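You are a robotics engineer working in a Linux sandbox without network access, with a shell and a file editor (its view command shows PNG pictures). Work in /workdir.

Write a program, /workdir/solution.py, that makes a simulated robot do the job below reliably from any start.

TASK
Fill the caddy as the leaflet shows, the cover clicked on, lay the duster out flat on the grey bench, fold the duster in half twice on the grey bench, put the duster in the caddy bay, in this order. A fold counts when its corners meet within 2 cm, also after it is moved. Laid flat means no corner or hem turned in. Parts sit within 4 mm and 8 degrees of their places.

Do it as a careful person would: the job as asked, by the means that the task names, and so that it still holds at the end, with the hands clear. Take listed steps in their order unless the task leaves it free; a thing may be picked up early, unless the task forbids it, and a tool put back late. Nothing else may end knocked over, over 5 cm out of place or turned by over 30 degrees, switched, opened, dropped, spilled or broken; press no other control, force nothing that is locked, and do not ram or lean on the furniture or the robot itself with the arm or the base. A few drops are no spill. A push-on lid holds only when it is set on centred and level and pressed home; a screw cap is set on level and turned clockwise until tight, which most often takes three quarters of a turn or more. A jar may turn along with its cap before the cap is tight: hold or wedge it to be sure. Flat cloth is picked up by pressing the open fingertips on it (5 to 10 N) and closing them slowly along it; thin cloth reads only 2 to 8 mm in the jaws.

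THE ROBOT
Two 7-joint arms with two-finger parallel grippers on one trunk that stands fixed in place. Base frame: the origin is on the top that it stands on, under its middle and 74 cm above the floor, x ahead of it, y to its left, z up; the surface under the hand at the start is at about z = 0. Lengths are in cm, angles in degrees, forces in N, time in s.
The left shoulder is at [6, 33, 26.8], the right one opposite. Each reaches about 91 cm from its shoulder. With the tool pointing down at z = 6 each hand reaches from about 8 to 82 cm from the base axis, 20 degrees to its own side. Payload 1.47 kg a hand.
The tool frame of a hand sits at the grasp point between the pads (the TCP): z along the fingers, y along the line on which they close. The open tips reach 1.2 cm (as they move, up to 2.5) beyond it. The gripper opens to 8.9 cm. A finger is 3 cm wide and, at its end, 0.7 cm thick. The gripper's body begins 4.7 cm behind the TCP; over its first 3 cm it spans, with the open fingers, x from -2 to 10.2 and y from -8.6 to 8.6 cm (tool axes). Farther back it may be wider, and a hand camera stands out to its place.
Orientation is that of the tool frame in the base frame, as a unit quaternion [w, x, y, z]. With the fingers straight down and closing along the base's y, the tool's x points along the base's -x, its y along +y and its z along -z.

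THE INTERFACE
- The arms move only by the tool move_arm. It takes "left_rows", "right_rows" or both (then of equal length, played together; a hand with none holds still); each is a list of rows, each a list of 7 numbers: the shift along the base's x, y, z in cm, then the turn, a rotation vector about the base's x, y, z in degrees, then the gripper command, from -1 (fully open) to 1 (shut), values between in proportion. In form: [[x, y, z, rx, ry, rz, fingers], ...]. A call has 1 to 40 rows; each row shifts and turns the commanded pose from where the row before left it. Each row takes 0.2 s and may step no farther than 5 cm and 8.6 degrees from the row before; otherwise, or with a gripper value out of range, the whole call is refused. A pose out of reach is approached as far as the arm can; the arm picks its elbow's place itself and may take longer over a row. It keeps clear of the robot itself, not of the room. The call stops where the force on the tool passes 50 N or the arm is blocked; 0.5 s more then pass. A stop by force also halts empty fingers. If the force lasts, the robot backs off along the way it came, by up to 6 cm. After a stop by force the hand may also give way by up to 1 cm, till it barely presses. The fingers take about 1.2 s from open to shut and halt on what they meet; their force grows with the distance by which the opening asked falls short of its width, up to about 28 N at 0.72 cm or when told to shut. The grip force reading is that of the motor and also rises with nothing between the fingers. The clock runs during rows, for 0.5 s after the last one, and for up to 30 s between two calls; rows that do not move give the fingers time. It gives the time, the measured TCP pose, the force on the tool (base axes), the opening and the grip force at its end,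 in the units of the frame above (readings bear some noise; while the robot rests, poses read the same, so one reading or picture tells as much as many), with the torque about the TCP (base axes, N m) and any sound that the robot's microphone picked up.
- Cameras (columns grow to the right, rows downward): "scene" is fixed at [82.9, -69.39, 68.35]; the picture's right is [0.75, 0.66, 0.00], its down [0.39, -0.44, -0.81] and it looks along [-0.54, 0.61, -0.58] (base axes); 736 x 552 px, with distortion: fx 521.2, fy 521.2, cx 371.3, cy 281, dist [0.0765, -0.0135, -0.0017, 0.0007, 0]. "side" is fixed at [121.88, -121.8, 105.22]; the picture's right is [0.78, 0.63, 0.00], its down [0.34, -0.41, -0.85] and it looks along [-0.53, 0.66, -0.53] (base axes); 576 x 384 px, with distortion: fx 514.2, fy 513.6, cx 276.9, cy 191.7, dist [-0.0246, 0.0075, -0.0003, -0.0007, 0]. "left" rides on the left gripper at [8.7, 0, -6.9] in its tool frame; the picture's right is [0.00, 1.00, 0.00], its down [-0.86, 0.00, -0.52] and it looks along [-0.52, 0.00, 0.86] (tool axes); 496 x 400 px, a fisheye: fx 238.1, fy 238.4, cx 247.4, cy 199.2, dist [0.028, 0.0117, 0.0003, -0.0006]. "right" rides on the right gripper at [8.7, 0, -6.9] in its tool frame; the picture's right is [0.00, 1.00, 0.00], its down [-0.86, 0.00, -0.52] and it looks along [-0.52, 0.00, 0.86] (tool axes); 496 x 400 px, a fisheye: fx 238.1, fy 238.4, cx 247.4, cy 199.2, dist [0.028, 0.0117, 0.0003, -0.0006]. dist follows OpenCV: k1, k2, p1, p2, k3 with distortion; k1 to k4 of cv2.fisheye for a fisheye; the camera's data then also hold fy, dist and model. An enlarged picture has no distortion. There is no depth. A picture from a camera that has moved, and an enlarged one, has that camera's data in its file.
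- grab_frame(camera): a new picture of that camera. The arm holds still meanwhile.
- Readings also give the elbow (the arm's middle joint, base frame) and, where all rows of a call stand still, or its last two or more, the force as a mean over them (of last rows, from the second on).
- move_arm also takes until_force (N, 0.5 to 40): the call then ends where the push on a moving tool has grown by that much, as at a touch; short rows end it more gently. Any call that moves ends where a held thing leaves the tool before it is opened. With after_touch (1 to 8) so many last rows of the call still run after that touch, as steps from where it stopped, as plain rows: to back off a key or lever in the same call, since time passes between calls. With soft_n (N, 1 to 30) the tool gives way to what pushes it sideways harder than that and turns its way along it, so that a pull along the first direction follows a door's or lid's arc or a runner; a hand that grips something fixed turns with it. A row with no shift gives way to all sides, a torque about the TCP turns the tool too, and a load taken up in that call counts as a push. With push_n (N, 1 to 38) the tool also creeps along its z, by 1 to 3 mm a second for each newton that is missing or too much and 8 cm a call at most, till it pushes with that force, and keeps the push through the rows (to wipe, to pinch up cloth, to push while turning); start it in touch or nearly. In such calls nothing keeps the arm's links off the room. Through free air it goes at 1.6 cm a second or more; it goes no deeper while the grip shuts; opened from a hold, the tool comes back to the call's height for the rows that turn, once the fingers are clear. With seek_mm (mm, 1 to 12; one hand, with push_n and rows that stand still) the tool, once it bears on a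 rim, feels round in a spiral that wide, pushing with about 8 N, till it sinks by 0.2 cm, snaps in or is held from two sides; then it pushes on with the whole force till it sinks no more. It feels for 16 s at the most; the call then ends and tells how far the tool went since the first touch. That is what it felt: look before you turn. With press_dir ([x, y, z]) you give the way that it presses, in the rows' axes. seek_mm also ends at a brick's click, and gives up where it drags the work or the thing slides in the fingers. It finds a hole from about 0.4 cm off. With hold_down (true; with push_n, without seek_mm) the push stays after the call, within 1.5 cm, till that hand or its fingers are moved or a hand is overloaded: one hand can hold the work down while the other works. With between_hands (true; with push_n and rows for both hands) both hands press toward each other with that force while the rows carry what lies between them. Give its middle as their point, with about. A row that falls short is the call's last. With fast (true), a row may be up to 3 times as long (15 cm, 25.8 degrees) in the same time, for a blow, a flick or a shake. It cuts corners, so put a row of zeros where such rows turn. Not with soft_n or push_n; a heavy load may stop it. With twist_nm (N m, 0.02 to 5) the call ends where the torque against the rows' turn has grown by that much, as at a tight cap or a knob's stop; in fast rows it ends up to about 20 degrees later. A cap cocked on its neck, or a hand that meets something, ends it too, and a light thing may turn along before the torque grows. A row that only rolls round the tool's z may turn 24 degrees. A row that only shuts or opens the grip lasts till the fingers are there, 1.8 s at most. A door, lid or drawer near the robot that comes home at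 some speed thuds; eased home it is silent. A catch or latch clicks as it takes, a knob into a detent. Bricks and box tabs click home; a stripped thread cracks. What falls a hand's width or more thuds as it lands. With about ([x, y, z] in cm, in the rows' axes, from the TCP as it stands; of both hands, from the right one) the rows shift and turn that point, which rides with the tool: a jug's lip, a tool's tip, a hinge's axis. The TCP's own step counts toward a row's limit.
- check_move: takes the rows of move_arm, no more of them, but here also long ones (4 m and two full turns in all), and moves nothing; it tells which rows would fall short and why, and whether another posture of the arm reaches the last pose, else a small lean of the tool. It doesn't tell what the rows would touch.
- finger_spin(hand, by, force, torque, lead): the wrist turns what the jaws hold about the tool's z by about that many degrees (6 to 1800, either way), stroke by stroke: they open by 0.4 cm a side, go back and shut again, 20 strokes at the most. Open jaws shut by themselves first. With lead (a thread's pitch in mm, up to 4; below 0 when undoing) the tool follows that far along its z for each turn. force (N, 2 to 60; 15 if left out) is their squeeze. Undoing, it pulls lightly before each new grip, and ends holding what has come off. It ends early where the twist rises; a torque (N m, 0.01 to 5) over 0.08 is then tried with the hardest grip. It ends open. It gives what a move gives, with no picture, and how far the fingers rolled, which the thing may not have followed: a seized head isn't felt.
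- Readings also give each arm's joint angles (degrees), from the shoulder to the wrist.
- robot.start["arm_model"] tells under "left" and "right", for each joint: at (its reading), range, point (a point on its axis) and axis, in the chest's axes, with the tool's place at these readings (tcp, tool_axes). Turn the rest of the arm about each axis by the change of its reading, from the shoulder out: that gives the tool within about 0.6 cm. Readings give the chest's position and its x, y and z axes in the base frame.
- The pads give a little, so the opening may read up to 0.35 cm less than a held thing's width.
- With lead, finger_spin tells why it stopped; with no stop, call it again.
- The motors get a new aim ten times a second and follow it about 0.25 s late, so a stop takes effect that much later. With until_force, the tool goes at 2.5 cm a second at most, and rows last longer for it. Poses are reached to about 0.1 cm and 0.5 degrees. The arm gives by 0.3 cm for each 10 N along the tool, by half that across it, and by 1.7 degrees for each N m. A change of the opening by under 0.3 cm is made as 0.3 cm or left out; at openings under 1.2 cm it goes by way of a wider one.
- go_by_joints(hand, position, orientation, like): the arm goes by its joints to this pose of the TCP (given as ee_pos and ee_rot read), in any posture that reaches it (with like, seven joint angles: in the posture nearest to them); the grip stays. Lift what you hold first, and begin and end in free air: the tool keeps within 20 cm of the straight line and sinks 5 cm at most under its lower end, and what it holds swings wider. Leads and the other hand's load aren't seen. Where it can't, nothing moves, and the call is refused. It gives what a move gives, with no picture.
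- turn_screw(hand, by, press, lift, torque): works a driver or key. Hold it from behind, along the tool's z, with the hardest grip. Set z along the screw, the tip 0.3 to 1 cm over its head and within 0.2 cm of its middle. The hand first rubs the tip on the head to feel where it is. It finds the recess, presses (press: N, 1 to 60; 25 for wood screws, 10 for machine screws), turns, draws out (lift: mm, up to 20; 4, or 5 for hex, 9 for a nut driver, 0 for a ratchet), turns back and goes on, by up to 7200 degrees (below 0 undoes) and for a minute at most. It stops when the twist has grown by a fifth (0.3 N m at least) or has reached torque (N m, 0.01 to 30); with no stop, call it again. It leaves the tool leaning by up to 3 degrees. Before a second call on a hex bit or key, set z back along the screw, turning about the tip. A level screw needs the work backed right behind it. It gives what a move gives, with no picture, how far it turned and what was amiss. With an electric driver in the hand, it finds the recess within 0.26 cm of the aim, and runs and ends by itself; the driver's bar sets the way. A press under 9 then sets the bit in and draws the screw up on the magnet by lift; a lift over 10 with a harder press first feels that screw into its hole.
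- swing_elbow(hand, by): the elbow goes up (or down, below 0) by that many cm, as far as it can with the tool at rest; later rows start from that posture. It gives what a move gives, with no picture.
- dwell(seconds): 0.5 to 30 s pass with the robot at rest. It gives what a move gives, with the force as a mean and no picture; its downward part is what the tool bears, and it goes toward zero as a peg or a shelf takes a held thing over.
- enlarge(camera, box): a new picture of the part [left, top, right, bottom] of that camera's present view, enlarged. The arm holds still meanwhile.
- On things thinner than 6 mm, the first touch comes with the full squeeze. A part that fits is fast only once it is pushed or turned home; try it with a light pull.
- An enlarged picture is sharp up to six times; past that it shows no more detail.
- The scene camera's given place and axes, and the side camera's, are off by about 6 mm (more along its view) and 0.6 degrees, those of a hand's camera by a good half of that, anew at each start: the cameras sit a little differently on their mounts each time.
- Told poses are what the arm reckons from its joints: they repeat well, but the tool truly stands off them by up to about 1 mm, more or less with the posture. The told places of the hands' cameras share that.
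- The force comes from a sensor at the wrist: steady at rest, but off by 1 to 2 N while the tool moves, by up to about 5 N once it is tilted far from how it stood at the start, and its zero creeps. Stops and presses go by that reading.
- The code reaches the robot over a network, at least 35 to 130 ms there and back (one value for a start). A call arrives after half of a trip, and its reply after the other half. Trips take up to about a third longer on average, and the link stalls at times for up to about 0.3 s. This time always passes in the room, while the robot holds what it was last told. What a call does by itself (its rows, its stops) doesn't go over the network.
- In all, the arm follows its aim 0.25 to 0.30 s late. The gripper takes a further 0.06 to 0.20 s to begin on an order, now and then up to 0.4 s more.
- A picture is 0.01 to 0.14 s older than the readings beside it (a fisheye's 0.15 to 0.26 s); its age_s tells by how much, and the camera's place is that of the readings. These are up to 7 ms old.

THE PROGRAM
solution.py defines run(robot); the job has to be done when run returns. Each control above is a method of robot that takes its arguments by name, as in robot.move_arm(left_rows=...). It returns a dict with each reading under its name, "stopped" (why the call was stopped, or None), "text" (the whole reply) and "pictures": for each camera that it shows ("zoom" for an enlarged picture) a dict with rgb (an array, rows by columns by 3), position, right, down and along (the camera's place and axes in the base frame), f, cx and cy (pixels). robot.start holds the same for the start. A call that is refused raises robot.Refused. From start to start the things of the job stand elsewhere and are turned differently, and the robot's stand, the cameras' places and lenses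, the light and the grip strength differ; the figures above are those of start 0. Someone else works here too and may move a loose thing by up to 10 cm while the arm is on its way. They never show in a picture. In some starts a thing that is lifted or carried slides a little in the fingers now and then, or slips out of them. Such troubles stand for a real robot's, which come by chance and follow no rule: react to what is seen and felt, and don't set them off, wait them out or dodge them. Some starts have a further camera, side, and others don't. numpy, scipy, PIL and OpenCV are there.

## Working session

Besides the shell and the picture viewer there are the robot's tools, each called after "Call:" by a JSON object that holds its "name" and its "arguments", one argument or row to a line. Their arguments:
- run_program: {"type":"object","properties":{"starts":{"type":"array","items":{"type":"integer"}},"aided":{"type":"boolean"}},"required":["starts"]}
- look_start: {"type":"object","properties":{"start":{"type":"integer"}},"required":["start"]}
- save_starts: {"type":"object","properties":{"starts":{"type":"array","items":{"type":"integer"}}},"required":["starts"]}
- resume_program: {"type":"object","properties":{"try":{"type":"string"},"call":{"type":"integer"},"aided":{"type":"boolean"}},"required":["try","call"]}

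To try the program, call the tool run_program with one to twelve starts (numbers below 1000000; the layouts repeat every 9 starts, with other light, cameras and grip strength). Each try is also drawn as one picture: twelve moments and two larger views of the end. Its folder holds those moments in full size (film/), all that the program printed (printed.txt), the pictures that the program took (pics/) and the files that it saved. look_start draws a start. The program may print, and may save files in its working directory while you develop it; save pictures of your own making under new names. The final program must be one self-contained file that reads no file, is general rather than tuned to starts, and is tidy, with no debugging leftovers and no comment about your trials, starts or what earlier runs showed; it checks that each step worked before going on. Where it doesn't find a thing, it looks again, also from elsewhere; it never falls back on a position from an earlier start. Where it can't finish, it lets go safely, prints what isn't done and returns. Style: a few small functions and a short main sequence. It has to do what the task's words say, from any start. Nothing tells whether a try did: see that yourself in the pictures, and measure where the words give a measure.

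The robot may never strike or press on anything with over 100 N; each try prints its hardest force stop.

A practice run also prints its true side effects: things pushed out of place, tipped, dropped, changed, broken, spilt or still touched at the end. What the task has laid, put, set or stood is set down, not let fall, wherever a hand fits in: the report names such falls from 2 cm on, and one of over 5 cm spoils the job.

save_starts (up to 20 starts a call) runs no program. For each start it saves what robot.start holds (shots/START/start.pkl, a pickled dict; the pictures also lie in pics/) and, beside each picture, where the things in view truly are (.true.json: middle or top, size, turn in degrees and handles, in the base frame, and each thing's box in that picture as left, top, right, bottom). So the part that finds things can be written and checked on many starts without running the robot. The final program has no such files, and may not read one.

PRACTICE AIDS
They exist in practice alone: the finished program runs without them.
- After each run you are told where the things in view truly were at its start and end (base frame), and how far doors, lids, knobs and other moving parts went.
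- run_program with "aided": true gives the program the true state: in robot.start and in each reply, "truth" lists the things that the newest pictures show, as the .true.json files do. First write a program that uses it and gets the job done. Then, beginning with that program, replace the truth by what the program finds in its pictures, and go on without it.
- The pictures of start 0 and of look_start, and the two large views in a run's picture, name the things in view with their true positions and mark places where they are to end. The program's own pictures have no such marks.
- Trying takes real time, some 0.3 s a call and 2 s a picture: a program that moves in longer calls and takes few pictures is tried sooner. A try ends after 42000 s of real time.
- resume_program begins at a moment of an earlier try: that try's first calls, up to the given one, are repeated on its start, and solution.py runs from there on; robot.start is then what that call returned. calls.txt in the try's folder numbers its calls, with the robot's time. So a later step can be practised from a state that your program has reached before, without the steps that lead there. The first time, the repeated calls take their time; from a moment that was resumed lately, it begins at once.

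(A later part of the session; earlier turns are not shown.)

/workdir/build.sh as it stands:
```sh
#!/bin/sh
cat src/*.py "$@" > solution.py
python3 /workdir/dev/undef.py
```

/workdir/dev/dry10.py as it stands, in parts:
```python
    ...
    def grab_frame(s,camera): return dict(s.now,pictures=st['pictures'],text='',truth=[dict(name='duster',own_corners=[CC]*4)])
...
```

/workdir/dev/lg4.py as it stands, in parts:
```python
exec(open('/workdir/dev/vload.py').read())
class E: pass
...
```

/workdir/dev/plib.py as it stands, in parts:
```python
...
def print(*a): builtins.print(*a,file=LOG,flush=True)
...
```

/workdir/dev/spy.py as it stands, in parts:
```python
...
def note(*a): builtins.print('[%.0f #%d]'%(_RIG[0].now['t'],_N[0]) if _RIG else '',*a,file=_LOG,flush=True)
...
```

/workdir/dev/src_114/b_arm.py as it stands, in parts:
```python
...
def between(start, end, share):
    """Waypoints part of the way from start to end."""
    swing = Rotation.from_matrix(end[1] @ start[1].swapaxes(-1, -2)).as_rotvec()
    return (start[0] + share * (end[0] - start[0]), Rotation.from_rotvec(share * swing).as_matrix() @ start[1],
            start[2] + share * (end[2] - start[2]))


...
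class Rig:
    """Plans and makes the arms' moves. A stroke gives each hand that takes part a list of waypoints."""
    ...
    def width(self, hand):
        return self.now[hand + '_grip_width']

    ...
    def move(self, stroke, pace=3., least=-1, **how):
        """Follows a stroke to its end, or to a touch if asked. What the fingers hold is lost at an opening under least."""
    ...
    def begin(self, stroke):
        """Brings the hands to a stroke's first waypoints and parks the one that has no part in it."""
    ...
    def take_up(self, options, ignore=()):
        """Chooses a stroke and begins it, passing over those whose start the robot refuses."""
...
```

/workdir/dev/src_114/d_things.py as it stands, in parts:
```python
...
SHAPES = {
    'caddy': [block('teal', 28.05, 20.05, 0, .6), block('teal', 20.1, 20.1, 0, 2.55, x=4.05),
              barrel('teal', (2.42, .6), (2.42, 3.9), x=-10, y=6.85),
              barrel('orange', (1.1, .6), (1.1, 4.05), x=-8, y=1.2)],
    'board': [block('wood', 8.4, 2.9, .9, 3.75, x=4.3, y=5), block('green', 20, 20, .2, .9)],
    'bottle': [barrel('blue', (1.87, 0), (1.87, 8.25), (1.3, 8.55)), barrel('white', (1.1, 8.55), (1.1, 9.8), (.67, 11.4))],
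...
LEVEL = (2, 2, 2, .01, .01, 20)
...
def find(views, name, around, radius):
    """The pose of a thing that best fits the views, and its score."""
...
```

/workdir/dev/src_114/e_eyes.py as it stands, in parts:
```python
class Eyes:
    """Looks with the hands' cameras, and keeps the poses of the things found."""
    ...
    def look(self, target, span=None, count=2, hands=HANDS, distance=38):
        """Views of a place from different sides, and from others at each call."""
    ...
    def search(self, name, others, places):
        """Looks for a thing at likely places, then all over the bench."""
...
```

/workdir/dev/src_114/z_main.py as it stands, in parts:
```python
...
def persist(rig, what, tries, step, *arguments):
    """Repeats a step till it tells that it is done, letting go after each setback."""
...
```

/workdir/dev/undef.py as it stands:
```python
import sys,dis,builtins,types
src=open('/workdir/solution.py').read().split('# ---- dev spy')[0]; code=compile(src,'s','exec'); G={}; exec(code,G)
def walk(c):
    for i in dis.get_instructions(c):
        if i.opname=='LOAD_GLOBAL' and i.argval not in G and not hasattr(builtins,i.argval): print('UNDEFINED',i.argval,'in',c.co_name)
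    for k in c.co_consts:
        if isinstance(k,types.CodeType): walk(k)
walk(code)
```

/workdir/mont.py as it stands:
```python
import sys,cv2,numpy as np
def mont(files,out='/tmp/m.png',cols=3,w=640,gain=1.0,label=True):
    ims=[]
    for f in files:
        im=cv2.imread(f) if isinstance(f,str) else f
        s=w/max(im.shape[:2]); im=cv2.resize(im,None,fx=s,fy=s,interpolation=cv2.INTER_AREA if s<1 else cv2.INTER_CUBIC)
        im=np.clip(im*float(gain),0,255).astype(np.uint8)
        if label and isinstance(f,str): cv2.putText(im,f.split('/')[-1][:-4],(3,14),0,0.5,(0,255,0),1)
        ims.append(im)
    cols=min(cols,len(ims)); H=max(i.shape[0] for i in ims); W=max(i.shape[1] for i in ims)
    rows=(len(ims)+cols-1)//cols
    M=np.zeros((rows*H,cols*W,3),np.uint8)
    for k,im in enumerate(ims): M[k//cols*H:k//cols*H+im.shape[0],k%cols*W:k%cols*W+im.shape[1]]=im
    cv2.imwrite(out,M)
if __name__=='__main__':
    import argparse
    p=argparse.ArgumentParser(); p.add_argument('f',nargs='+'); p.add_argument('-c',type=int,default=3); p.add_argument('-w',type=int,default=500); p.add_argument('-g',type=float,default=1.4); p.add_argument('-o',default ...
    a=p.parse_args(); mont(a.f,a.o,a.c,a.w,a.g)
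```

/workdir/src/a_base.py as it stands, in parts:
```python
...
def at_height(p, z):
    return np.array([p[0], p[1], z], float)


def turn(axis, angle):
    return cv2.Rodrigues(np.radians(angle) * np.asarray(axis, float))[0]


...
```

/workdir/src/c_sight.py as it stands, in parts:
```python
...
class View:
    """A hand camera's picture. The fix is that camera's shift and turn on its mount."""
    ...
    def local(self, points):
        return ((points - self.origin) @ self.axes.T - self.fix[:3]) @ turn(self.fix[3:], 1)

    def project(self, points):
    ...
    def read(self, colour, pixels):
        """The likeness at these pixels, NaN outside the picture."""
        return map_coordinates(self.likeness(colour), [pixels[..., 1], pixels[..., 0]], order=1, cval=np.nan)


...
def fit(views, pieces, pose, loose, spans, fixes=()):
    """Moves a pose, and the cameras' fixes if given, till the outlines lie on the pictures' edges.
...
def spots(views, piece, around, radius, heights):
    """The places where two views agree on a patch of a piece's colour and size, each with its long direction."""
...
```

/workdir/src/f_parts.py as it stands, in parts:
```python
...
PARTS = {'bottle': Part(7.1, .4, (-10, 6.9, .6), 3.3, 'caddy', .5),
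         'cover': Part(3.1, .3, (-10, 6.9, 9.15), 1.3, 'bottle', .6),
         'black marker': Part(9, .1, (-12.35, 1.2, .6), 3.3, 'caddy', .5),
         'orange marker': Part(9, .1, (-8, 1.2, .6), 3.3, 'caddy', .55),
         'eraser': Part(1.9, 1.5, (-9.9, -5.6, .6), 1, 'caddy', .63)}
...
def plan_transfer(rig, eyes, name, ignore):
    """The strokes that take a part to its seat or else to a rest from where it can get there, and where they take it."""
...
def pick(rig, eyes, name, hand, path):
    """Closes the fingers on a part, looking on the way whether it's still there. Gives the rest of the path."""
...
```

View /workdir/runs/116_start284/film.png

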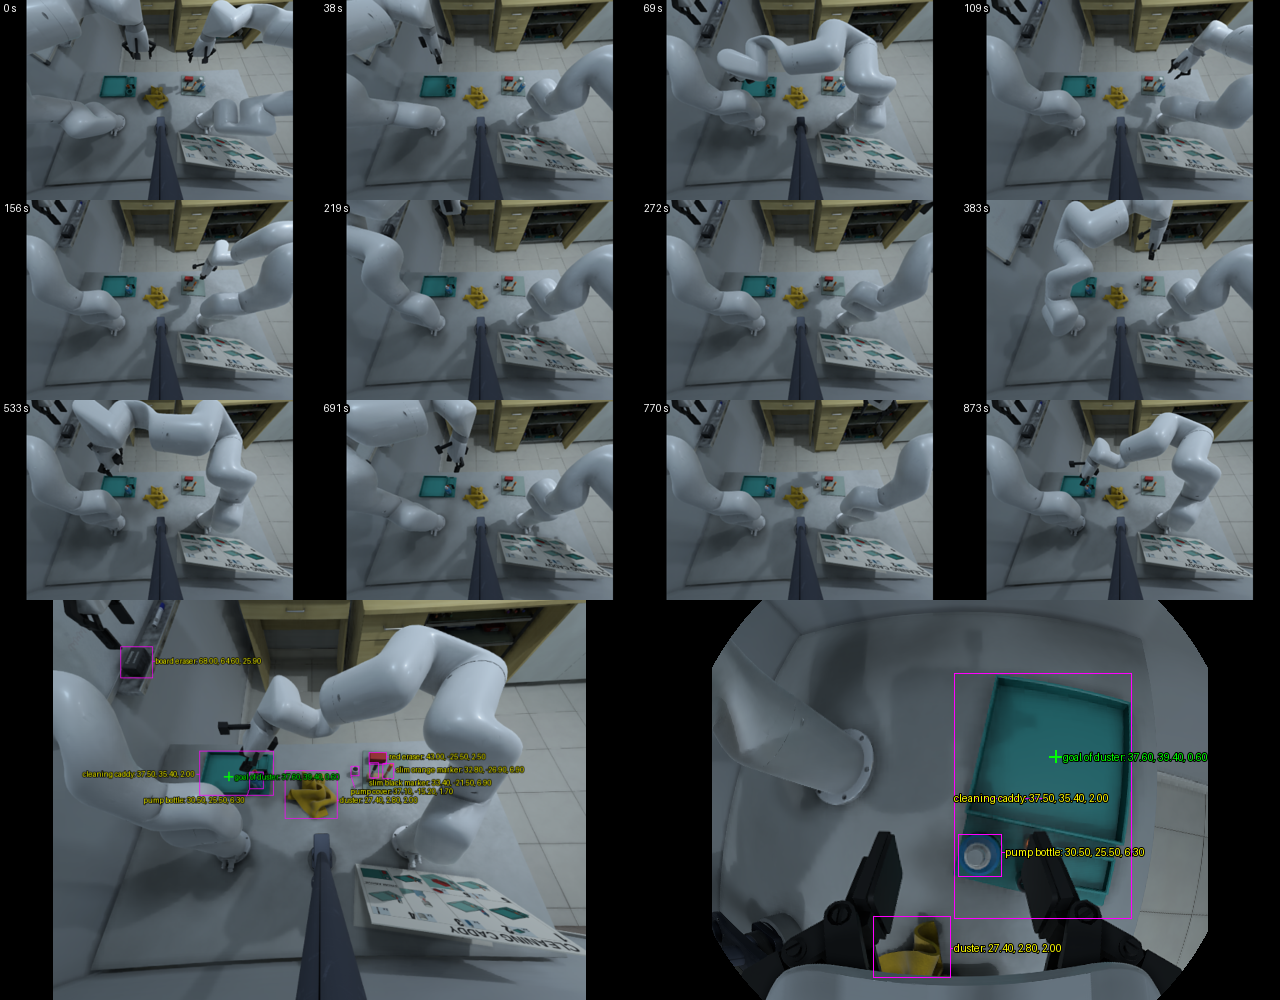

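```bash
cd /workdir && cat dev/vload.py; cat runs/116_start284/pics/136_zoom.json | head -c 600; cat > dev/pl.py <<'E'
# load the pictures of a plain run as Views: V[number]
exec(open('/workdir/dev/vload.py').read())
import json,os
from PIL import Image
def load(run):
    V={}
    for f in sorted(glob.glob('/workdir/runs/%s/pics/*_zoom.json'%run)):
        J=json.load(open(f)); J['rgb']=np.array(Image.open(f[:-4]+'png').convert('RGB')); V[int(os.path.basename(f).split('_')[0])]=J
    return V
def W(J): return View(J,'left',np.zeros(6))
def crop(J,p,r=4,size=200,tag=''):
    v=W(J); c=v.project(np.array(p,float)); h=J['f']*r/np.linalg.norm(p-v.origin)
    if not(0<c[0]<J['rgb'].shape[1] and 0<c[1]<J['rgb'].shape[0]) or v.local(np.array(p,float))[2]<0: return None
    im=cv2.resize(cv2.getRectSubPix(J['rgb'],(int(2*h),int(2*h)),tuple(c)),(size,size),interpolation=cv2.INTER_CUBIC)[...,::-1].copy()
    cv2.putText(im,str(tag),(3,14),0,.5,(0,255,0)); return im
E
cat > /tmp/a.py <<'E'
exec(open('/workdir/dev/pl.py').read())
V=load('116_start284')
ims=[crop(J,(37.1,-15.2,1.7),tag=k) for k,J in V.items() if k>103]; ims=[i for i in ims if i is not None]
ims+=[crop(V[k],(30.5,25.5,10),tag=k) for k in (130,134,136,142,148,152)]; ims=[i for i in ims if i is not None]
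mont(ims,cols=6,w=200)
for k,J in V.items():
    if 100<k<260: v=W(J); ray=v.axes.T@np.array([(J['rgb'].shape[1]/2-J['cx'])/J['f'],(J['rgb'].shape[0]/2-J['cy'])/J['f'],1]); print(k,(v.origin+ray*(3-v.origin[2])/ray[2]).round()[:2],end='; ')
E
python3 /tmp/a.py
```

```text
import pickle,glob,sys,time
sys.path.insert(0,'/workdir')
from mont import mont
for f in sorted(glob.glob('/workdir/src/*.py')): exec(open(f).read())
np.set_printoptions(precision=2,suppress=True,linewidth=200)
def data():
    for f in sorted(glob.glob('/workdir/runs/036*/views.pkl')): yield f.split('/')[-2][-2:],pickle.load(open(f,'rb'))
{"position": [58.06, -26.0, 36.14], "right": [0.5009, -0.8656, 0.0048], "down": [-0.6542, -0.3748, 0.6569], "along": [-0.5667, -0.3323, -0.754], "f": 451.1, "cx": 247.6, "cy": 378.2, "age_s": 0.184}102 [ 42. -36.]; 113 [40. 27.]; 120 [35. 26.]; 124 [33. -3.]; 130 [37. -1.]; 134 [ 42. -39.]; 136 [ 45. -34.]; 142 [ 38. -27.]; 148 [ 40. -31.]; 152 [39. 37.]; 155 [36. 34.]; 158 [28. 22.]; 160 [29. 23.]; 169 [39. 25.]; 175 [39. 30.]; 181 [34. 28.]; 186 [32. 24.]; 188 [32. 23.]; 191 [28. 24.]; 197 [30. 27.]; 199 [31. 29.]; 208 [40. 27.]; 210 [36. 26.]; 216 [28. 24.]; 221 [33. 26.]; 224 [33. 27.]; 229 [28. 26.]; 235 [ 39. -27.]; 239 [ 38. -32.]; 243 [36. 37.]; 247 [37. 32.]; 250 [32. 22.]; 253 [29. 28.]; 258 [27. 26.]; 
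```

View /tmp/m.png

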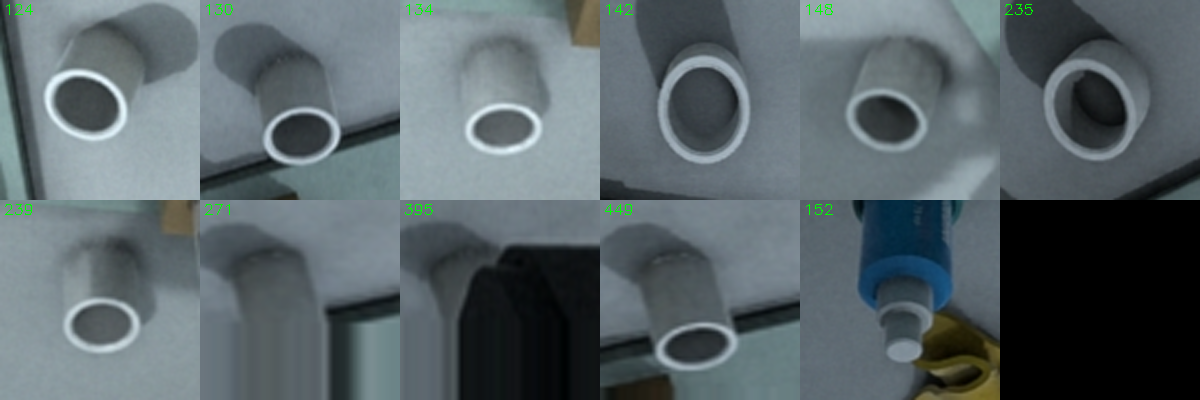

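```bash
cd /workdir && for r in runs/0[4-9]* runs/1*; do grep -q "^1 0.[0-9] s" $r/calls.txt && [ $(wc -l < $r/calls.txt) -gt 150 ] && echo $r; done > /tmp/whole.txt; wc -l < /tmp/whole.txt; sed 's/.*start//' /tmp/whole.txt | sort -u | wc -l; for r in $(cat /tmp/whole.txt); do grep -h "placing" $r/printed.txt | sort -u; done | sort | uniq -c | sort -rn; grep -l "Not done: placing" runs/*/printed.txt; grep -l "cover): it slipped" runs/*/printed.txt; grep -c "it slipped" /dev/null; sed -n 80,95p runs/116_start284/calls.txt | tr '\n' ';'
```

```text
270
218
     19 Setback (placing the eraser): the eraser is not in the fingers
     15 Setback (placing the cover): the cover has moved
     13 Setback (placing the bottle): it slipped out of the fingers
     12 Setback (placing the eraser): it slipped out of the fingers
      8 Setback (placing the cover): the cover is not in the fingers
      7 Setback (placing the eraser): the eraser has moved
      4 Setback (placing the eraser): the eraser needs another grip
      3 Setback (placing the eraser): the part slipped out
      3 Setback (placing the eraser): the eraser does not go in
      3 Setback (placing the cover): no safe way to take the cover
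      3 Not done: placing the cover
      2 Setback (placing the orange marker): the orange marker has moved
      2 Setback (placing the orange marker): it slipped out of the fingers
      2 Setback (placing the eraser): the eraser is not in its seat
      2 Setback (placing the cover): no safe way for the arms
      2 Setback (placing the cover): it slipped out of the fingers
      2 Setback (placing the bottle): the caddy has moved
      2 Not done: placing the orange marker
      1 Setback (placing the orange marker): the part slipped out
      1 Setback (placing the orange marker): the orange marker is not in its seat
      1 Setback (placing the orange marker): the fingers met something above the orange marker
      1 Setback (placing the eraser): the caddy has moved
      1 Setback (placing the eraser): no safe way to take the eraser
      1 Setback (placing the eraser): no safe way for the arms
      1 Setback (placing the cover): the part slipped out
      1 Setback (placing the cover): the cover is not to be found
      1 Setback (placing the bottle): the part slipped out
      1 Setback (placing the bottle): the bottle is not in its seat
      1 Setback (placing the bottle): no safe way to take the bottle
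      1 Not done: placing the eraser
      1 Not done: placing the cover; placing the black marker; placing the orange marker; placing the eraser; making room; folding and stowing the duster
runs/037_start29/printed.txt
runs/037_start30/printed.txt
runs/039_start28/printed.txt
runs/040_start44/printed.txt
runs/048_start53/printed.txt
runs/049_start71/printed.txt
runs/049_start76/printed.txt
runs/055_start98/printed.txt
runs/057_start119/printed.txt
runs/059_start141/printed.txt
runs/116_start284/printed.txt
runs/055_start98/printed.txt
runs/116_start284/printed.txt
0
80 151.1 s move_arm;81 151.2 s enlarge;82 154.0 s move_arm;83 155.4 s move_arm;84 156.4 s move_arm;85 157.8 s move_arm;86 160.5 s move_arm;87 163.0 s go_by_joints;88 165.4 s go_by_joints;89 168.5 s go_by_joints;90 168.5 s enlarge;91 171.7 s go_by_joints;92 174.2 s go_by_joints;93 175.9 s go_by_joints;94 178.4 s go_by_joints;95 181.2 s move_arm;
```

```bash
cd /workdir && for r in 039_start28 040_start44 048_start53 049_start71 049_start76 055_start98 057_start119 059_start141; do echo "== $r"; sed 's/Setback (placing the //' runs/$r/printed.txt | uniq -c | head -5 | cut -c1-100; done; grep -l "cover): the part slipped" runs/*/printed.txt; for r in $(cat /tmp/whole.txt); do [ -f $r/log.txt ] && grep -B2 -E "PRINT Setback \(placing.*slipped" $r/log.txt | grep "left the tool" | tail -3| sed "s|^|$(basename $r) $(grep -m1 -oE 'placing the [a-z ]*\): [a-z ]*slipped' $r/printed.txt | cut -c13-20) |" | cut -c1-110; done
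```

```text
== 039_start28
      1 bottle): the part slipped out
      5 bottle): no safe way for the arms
      1 Not done: placing the bottle
      1 cover): the cover is not in the fingers
      1 cover): no safe way for the arms
== 040_start44
      6 cover): no safe way for the arms
      1 Not done: placing the cover
== 048_start53
      1 bottle): the caddy has moved
      4 cover): the cover has moved
      1 eraser): the eraser is not in the fingers
      5 eraser): no safe way for the arms
      1 Not done: placing the eraser
== 049_start71
      6 cover): the cover has moved
      1 Not done: placing the cover
== 049_start76
      1 orange marker): the part slipped out
      5 orange marker): the fingers met something above the orange marker
      1 Not done: placing the orange marker
== 055_start98
      1 bottle): it slipped out of the fingers
      1 cover): the cover has moved
      1 cover): it slipped out of the fingers
      1 cover): the cover is not in the fingers
      1 cover): no safe way to take the cover
== 057_start119
      1 bottle): it slipped out of the fingers
      7 bottle): no safe way to take the bottle
      1 Not done: placing the bottle
== 059_start141
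      1 bottle): it slipped out of the fingers
      2 orange marker): it slipped out of the fingers
      1 orange marker): the orange marker is not in its seat
      5 orange marker): the orange marker has moved
      1 Not done: placing the orange marker
runs/048_start51/printed.txt
048_start51 cover):  [164 #86]   move_arm {} r [ 41.33 -35.08   7.99] F[-0.2 -0.3 -0.2] w0.0 stopped in row 2 
048_start56 eraser): [281 #149]   move_arm {} l [52.19 12.3  13.12] F[-0.1 -0.2  0.7] w0.0 stopped in row 15 (
049_start64 bottle): [108 #58]   move_arm {} r [ 32.79 -20.45  22.16] F[0.6 0.1 0.5] w2.53 stopped in row 5 (r
049_start68 eraser): [350 #169]   move_arm {'until_force': 4} l [42.97 24.51  9.82] F[0.  0.1 0.2] w0.27 stopp
049_start68 eraser): [403 #196]   move_arm {} l [42.89 25.52  8.83] F[ 0.  -0.1 -0.1] w0.2 stopped in row 2 (l
049_start72 eraser): [356 #189]   move_arm {} r [ 39.23 -33.3    9.1 ] F[ 0.3  0.2 -0.4] w0.28 stopped in row 
049_start76 orange m [299 #147]   move_arm {} l [ 33.19 -11.15  24.06] F[0.  0.2 0.2] w0.0 stopped in row 6 (l
050_start81 orange m [273 #150]   move_arm {} l [34.71 -6.14 23.96] F[0.3 1.  1.2] w0.0 stopped in row 8 (left
055_start96 bottle): [118 #63]   move_arm {} r [32.08 -3.14 22.09] F[ 0.1 -0.3  0.1] w0.64 stopped in row 12 (
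055_start98 bottle): [127 #64]   move_arm {} r [30.88 35.24 22.09] F[-1.2  1.1  0.7] w0.36 stopped in row 21 (
055_start98 bottle): [301 #149]   move_arm {} r [ 39.68 -15.55  18.14] F[-0.8  0.4  0.4] w0.0 stopped in row 4
055_start99 eraser): [330 #177]   move_arm {} r [ 39.78 -24.61  12.98] F[-0.7 -0.3 -0.1] w0.26 stopped in row 
057_start117 eraser): [437 #211]   move_arm {} r [40.73 -9.75 12.89] F[-0.3  0.2 -0.6] w0.0 stopped in row 6 (
057_start117 eraser): [587 #292]   move_arm {'until_force': 4} l [43.54 28.11  8.37] F[-0.1  2.5  1.5] w3.48 s
058_start134 bottle): [120 #66]   move_arm {} r [ 32.7  -23.87  22.19] F[0. 0. 0.] w0.32 stopped in row 4 (rig
059_start141 bottle): [118 #62]   move_arm {} r [ 33.4  -26.37  22.08] F[-0.7 -0.1 -0.5] w0.0 stopped in row 4
059_start141 bottle): [385 #185]   move_arm {} l [34.61 -8.66 24.04] F[ 0.6  0.4 -0.7] w0.0 stopped in row 6 (
059_start141 bottle): [445 #213]   move_arm {} l [44.68  5.17 17.27] F[0.6 0.4 0. ] w0.0 stopped in row 5 (lef
059_start146 eraser): [323 #155]   move_arm {} l [30.19 -6.87 13.24] F[-0.1  0.   0.1] w0.0 stopped in row 4 (
059_start146 eraser): [538 #253]   move_arm {'until_force': 4} l [53.51 13.94 16.41] F[ 0.2  0.6 -0.6] w4.68 s
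059_start150 bottle): [115 #59]   move_arm {} r [ 33.33 -35.97  22.03] F[-0.4 -0.3  0.8] w0.0 stopped in row 4
060_start160 eraser): [474 #222]   move_arm {} l [40.19 -5.7  13.29] F[ 0.8  0.3 -0.2] w0.0 stopped in row 6 (
063_start191 eraser): [308 #156]   move_arm {} l [ 21.19 -15.39   8.85] F[-0.3  0.5 -0.2] w2.49 stopped in row
069_start203 bottle): [114 #61]   move_arm {} r [ 34.06 -36.42  22.13] F[-1.   0.  -0.1] w0.0 stopped in row 4
069_start203 bottle): [519 #266]   move_arm {} l [43.72 13.58 13.2 ] F[0.5 0.4 0. ] w0.0 stopped in row 13 (le
069_start212 eraser): [325 #175]   move_arm {} l [43.96 24.99 13.23] F[ 0.1 -0.4 -0.4] w1.83 stopped in row 17
092_start215 eraser): [339 #157]   move_arm {'until_force': 4} l [43.38 35.55  8.87] F[-0.1  0.2  0.5] w0.0 st
092_start218 bottle): [115 #58]   move_arm {} l [ 10.05 -15.23  22.01] F[-0.1 -0.5 -0.9] w0.0 stopped in row 4
092_start218 bottle): [172 #83]   move_arm {} l [ 17.95 -16.19   8.19] F[-0.3 -0.5  0. ] w0.43 stopped in row 
092_start221 eraser): [330 #177]   move_arm {} l [43.83 10.16 13.34] F[-0.1 -0.3 -0.4] w0.0 stopped in row 12 
100_start253 eraser): [342 #175]   move_arm {} l [40.52 -5.63 13.35] F[ 0.  -0.1  0.1] w0.0 stopped in row 5 (
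100_start254 eraser): [388 #190]   move_arm {} l [55.23 14.37 13.85] F[-0.1 -0.1 -1. ] w1.12 stopped in row 1 
100_start254 eraser): [548 #277]   move_arm {} l [ 19.56 -12.74  20.87] F[-0.5 -0.1 -0.7] w5.76 stopped in row
100_start254 eraser): [552 #278]   move_arm {} l [ 19.56 -12.74  20.87] F[-0.3 -0.1 -0.7] w2.4 stopped in row 
114_start265 bottle): [116 #63]   move_arm {} r [31.77 -8.21 22.11] F[-0.1 -0.1 -0.5] w2.04 stopped in row 11 
114_start266 bottle): [125 #64]   move_arm {'until_force': 4} r [30.54 25.11 21.02] F[ 0.2 -0.1  0.1] w1.56 st
114_start271 bottle): [118 #59]   move_arm {} r [ 33.43 -32.38  22.21] F[ 0.2  0.3 -0.2] w2.05 stopped in row 
```

```bash
cd /workdir && cat > /tmp/a.py <<'E'
exec(open('/workdir/dev/pl.py').read())
D=pickle.load(open('/workdir/runs/055_start98/views.pkl','rb'))
ims=[];last=None
for v in D:
    if v['n']<149: continue
    t=[t for t in v['truth'] or [] if t['name']=='pump cover']
    if t:
        if last is None: print(t[0])
        last=t[0]
        i=crop(v['pic'],t[0].get('middle',t[0].get('centre')),tag=v['n'])
        if i is not None: ims.append(i)
print(last)
mont(ims[:12],cols=6,w=200)
V=load('116_start284')
for a,b,pl in((124,130,(35,-3,0)),(152,155,(37.6,35,0)),(142,148,(37.6,-29,0))):
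    vs=[W(V[a]),W(V[b])]; print(find(vs,'cover',np.array(pl),17)); print([p for p,_ in islice(spots(vs,SHAPES['cover'][0],pl,17,np.arange(.7,13)),5)])
    print(fit(vs,SHAPES['cover'],(np.array([37.1,-15.2,0]),np.eye(3)),LEVEL,[1,.6,.3,.2]))
E
python3 /tmp/a.py
```

```text
Traceback (most recent call last):
  File "/tmp/a.py", line 2, in <module>
    D=pickle.load(open('/workdir/runs/055_start98/views.pkl','rb'))
                  ~~~~^^^^^^^^^^^^^^^^^^^^^^^^^^^^^^^^^^^^^^^^^^^^
FileNotFoundError: [Errno 2] No such file or directory: '/workdir/runs/055_start98/views.pkl'
```

View /tmp/m.png

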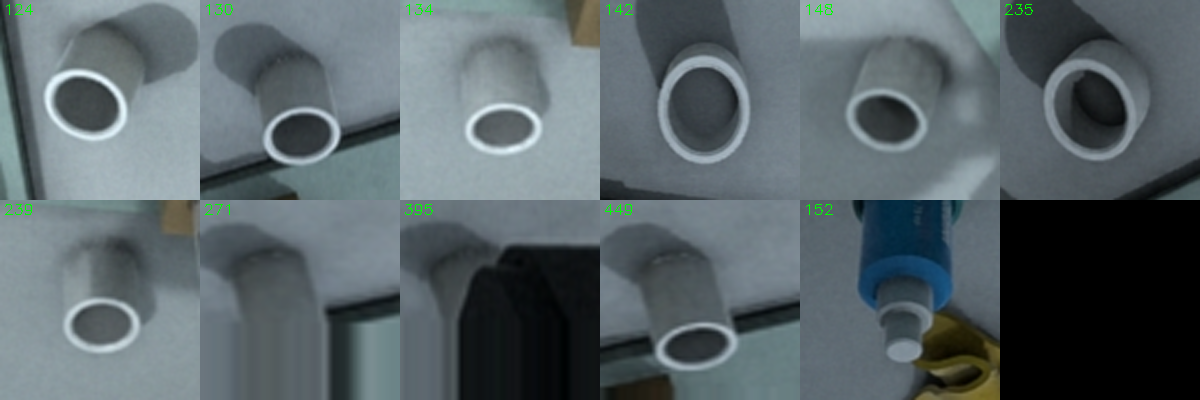

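```bash
cd /workdir && sed -i '2,12d' /tmp/a.py && python3 /tmp/a.py; cat > dev/s24.py <<'E'

# ---- study: let the cover go on its way and photograph how it lies
import os
def _drop(rig,eyes,name,R):
    ignore = name, 'caddy', PARTS[name].onto
    _, stroke, hand = rig.take_up(plan_transfer(rig, eyes, name, ignore)[0], ignore)
    grasp, lifted, high, over, placed, _ = pick(rig, eyes, name, hand, stroke[hand])
    s=R.choice([.1,.2,.3,.35,.5,.6,.8,.9]); w=rig.width(hand)
    a=between(high,over,s); b=between(high,over,s+.06); tip=turn(a[1][:,1],R.choice([-25,25]))
    if (tip@a[1])[2,2]>-.6: tip=tip.T
    rig.move({hand:[lifted,high,(a[0],tip@a[1],0)]}); rig.move({hand:[(b[0],tip@b[1],w+2)]},1.5); rig.robot.dwell(seconds=4); note('DROPPED',name,s,a[0])
def _run(robot):
    rig=Rig(robot); eyes=Eyes(rig); R=np.random.default_rng(int(abs(robot.start['left_ee_pos'][0])*100))
    persist(rig,'survey',4,eyes.survey); persist(rig,'bottle',5,stow,rig,eyes,'bottle')
    def go():
        if rig.whim or 'cover' not in eyes.poses: eyes.search('cover',[],[eyes.poses['board'][0]])
        _drop(rig,eyes,'cover',R); return True
    persist(rig,'drop',3,go); rig.begin({})
    for cam in ('scene','left','right'):
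        T=[t for t in robot.grab_frame(camera=cam).get('truth',[]) if t['name']=='pump cover']
        if T: break
    print(T); p=np.array(T[0]['middle']) if T else np.array([35,0,0.])
    for k in range(5):
        try: eyes.look(at_height(p+R.uniform(-9,9,3)*(k<3),3),36)
        except Exception as e: print(e)
E
./build.sh dev/spy.py dev/s24.py; python3 -c "
import json;print(json.load(open('/workdir/shots/0/pics/000_scene.true.json')))" | cut -c1-700; df -h /workdir | tail -1
```

```text
{'time_s': 0.0, 'things': [{'name': 'pump bottle', 'centre': [33.5, -36.5, 6.6], 'size': [3.8, 3.8, 11.4], 'yaw': 111.0, 'tilt': 0, 'foot_top_z': [0.9, 12.3], 'box': [261, 355, 290, 417]}, {'name': 'slim black marker', 'centre': [29.2, -25.3, 6.9], 'size': [1.4, 1.4, 11.2], 'yaw': 111.0, 'tilt': 0, 'foot_top_z': [1.3, 12.5], 'box': [303, 308, 314, 352]}, {'name': 'slim orange marker', 'centre': [31.2, -30.4, 6.9], 'size': [1.4, 1.4, 11.2], 'yaw': 111.0, 'tilt': 0, 'foot_top_z': [1.3, 12.5], 'box': [287, 328, 300, 373]}, {'name': 'red eraser', 'centre': [39.7, -24.6, 2.5], 'size': [7.0, 3.6, 3.2], 'yaw': 111.0, 'tilt': 0, 'foot_top_z': [0.9, 4.1], 'box': [338, 358, 373, 404]}, {'name': 'pump 
/dev/vda        252G   18G   64G  22% /Traceback (most recent call last):
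  File "/tmp/a.py", line 2, in <module>
    mont(ims[:12],cols=6,w=200)
         ^^^
NameError: name 'ims' is not defined
```

```bash
cd /workdir && sed -i '2d' /tmp/a.py && python3 /tmp/a.py; sed -i "s/T\[0\]\['middle'\]/T[0]['centre']/" dev/s24.py; ./build.sh dev/spy.py dev/s24.py
```

```text
((array([18.1 ,  8.09, -3.67]), array([[ 0.28, -0.96,  0.  ],
       [ 0.96,  0.28,  0.  ],
       [-0.  ,  0.  ,  1.  ]])), np.float64(0.47969557695384873))
[array([18.  ,  7.26,  0.7 ]), array([29.02, 10.74,  0.7 ]), array([18.58, -3.76,  1.7 ]), array([30.76, -3.18,  0.7 ]), array([27.28, -3.18,  8.7 ])]
((array([ 36.74, -15.76,  -0.2 ]), array([[ 1.  ,  0.04,  0.  ],
       [-0.04,  1.  ,  0.  ],
       [-0.  , -0.  ,  1.  ]])), np.float64(0.7162879007484984))
((array([37.62, 19.82, -2.38]), array([[ 1.  , -0.05,  0.  ],
       [ 0.05,  1.  , -0.  ],
       [-0.  ,  0.  ,  1.  ]])), np.float64(0.4303475769017549))
[array([26.98, 27.86,  2.7 ]), array([48.44, 27.86,  1.7 ]), array([44.96, 30.18, 12.7 ]), array([38.58, 20.32,  1.7 ]), array([38.  , 51.64,  3.7 ])]
((array([ 37.1, -15.2,   0. ]), array([[1., 0., 0.],
       [0., 1., 0.],
       [0., 0., 1.]])), np.float64(0.0))
((array([ 34.24, -19.43,   5.9 ]), array([[-0.16, -0.99,  0.  ],
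       [ 0.99, -0.16,  0.  ],
       [-0.  ,  0.  ,  1.  ]])), np.float64(0.4967615636312129))
[array([ 35.68, -14.68,   9.7 ]), array([ 39.74, -15.26,  11.7 ]), array([ 34.52, -19.9 ,   9.7 ]), array([ 29.88, -15.84,   2.7 ]), array([ 28.72, -19.9 ,   5.7 ])]
((array([ 37.31, -15.26,   0.01]), array([[ 1.  ,  0.03,  0.  ],
       [-0.03,  1.  , -0.  ],
       [-0.  ,  0.  ,  1.  ]])), np.float64(0.9621765741280147))
```

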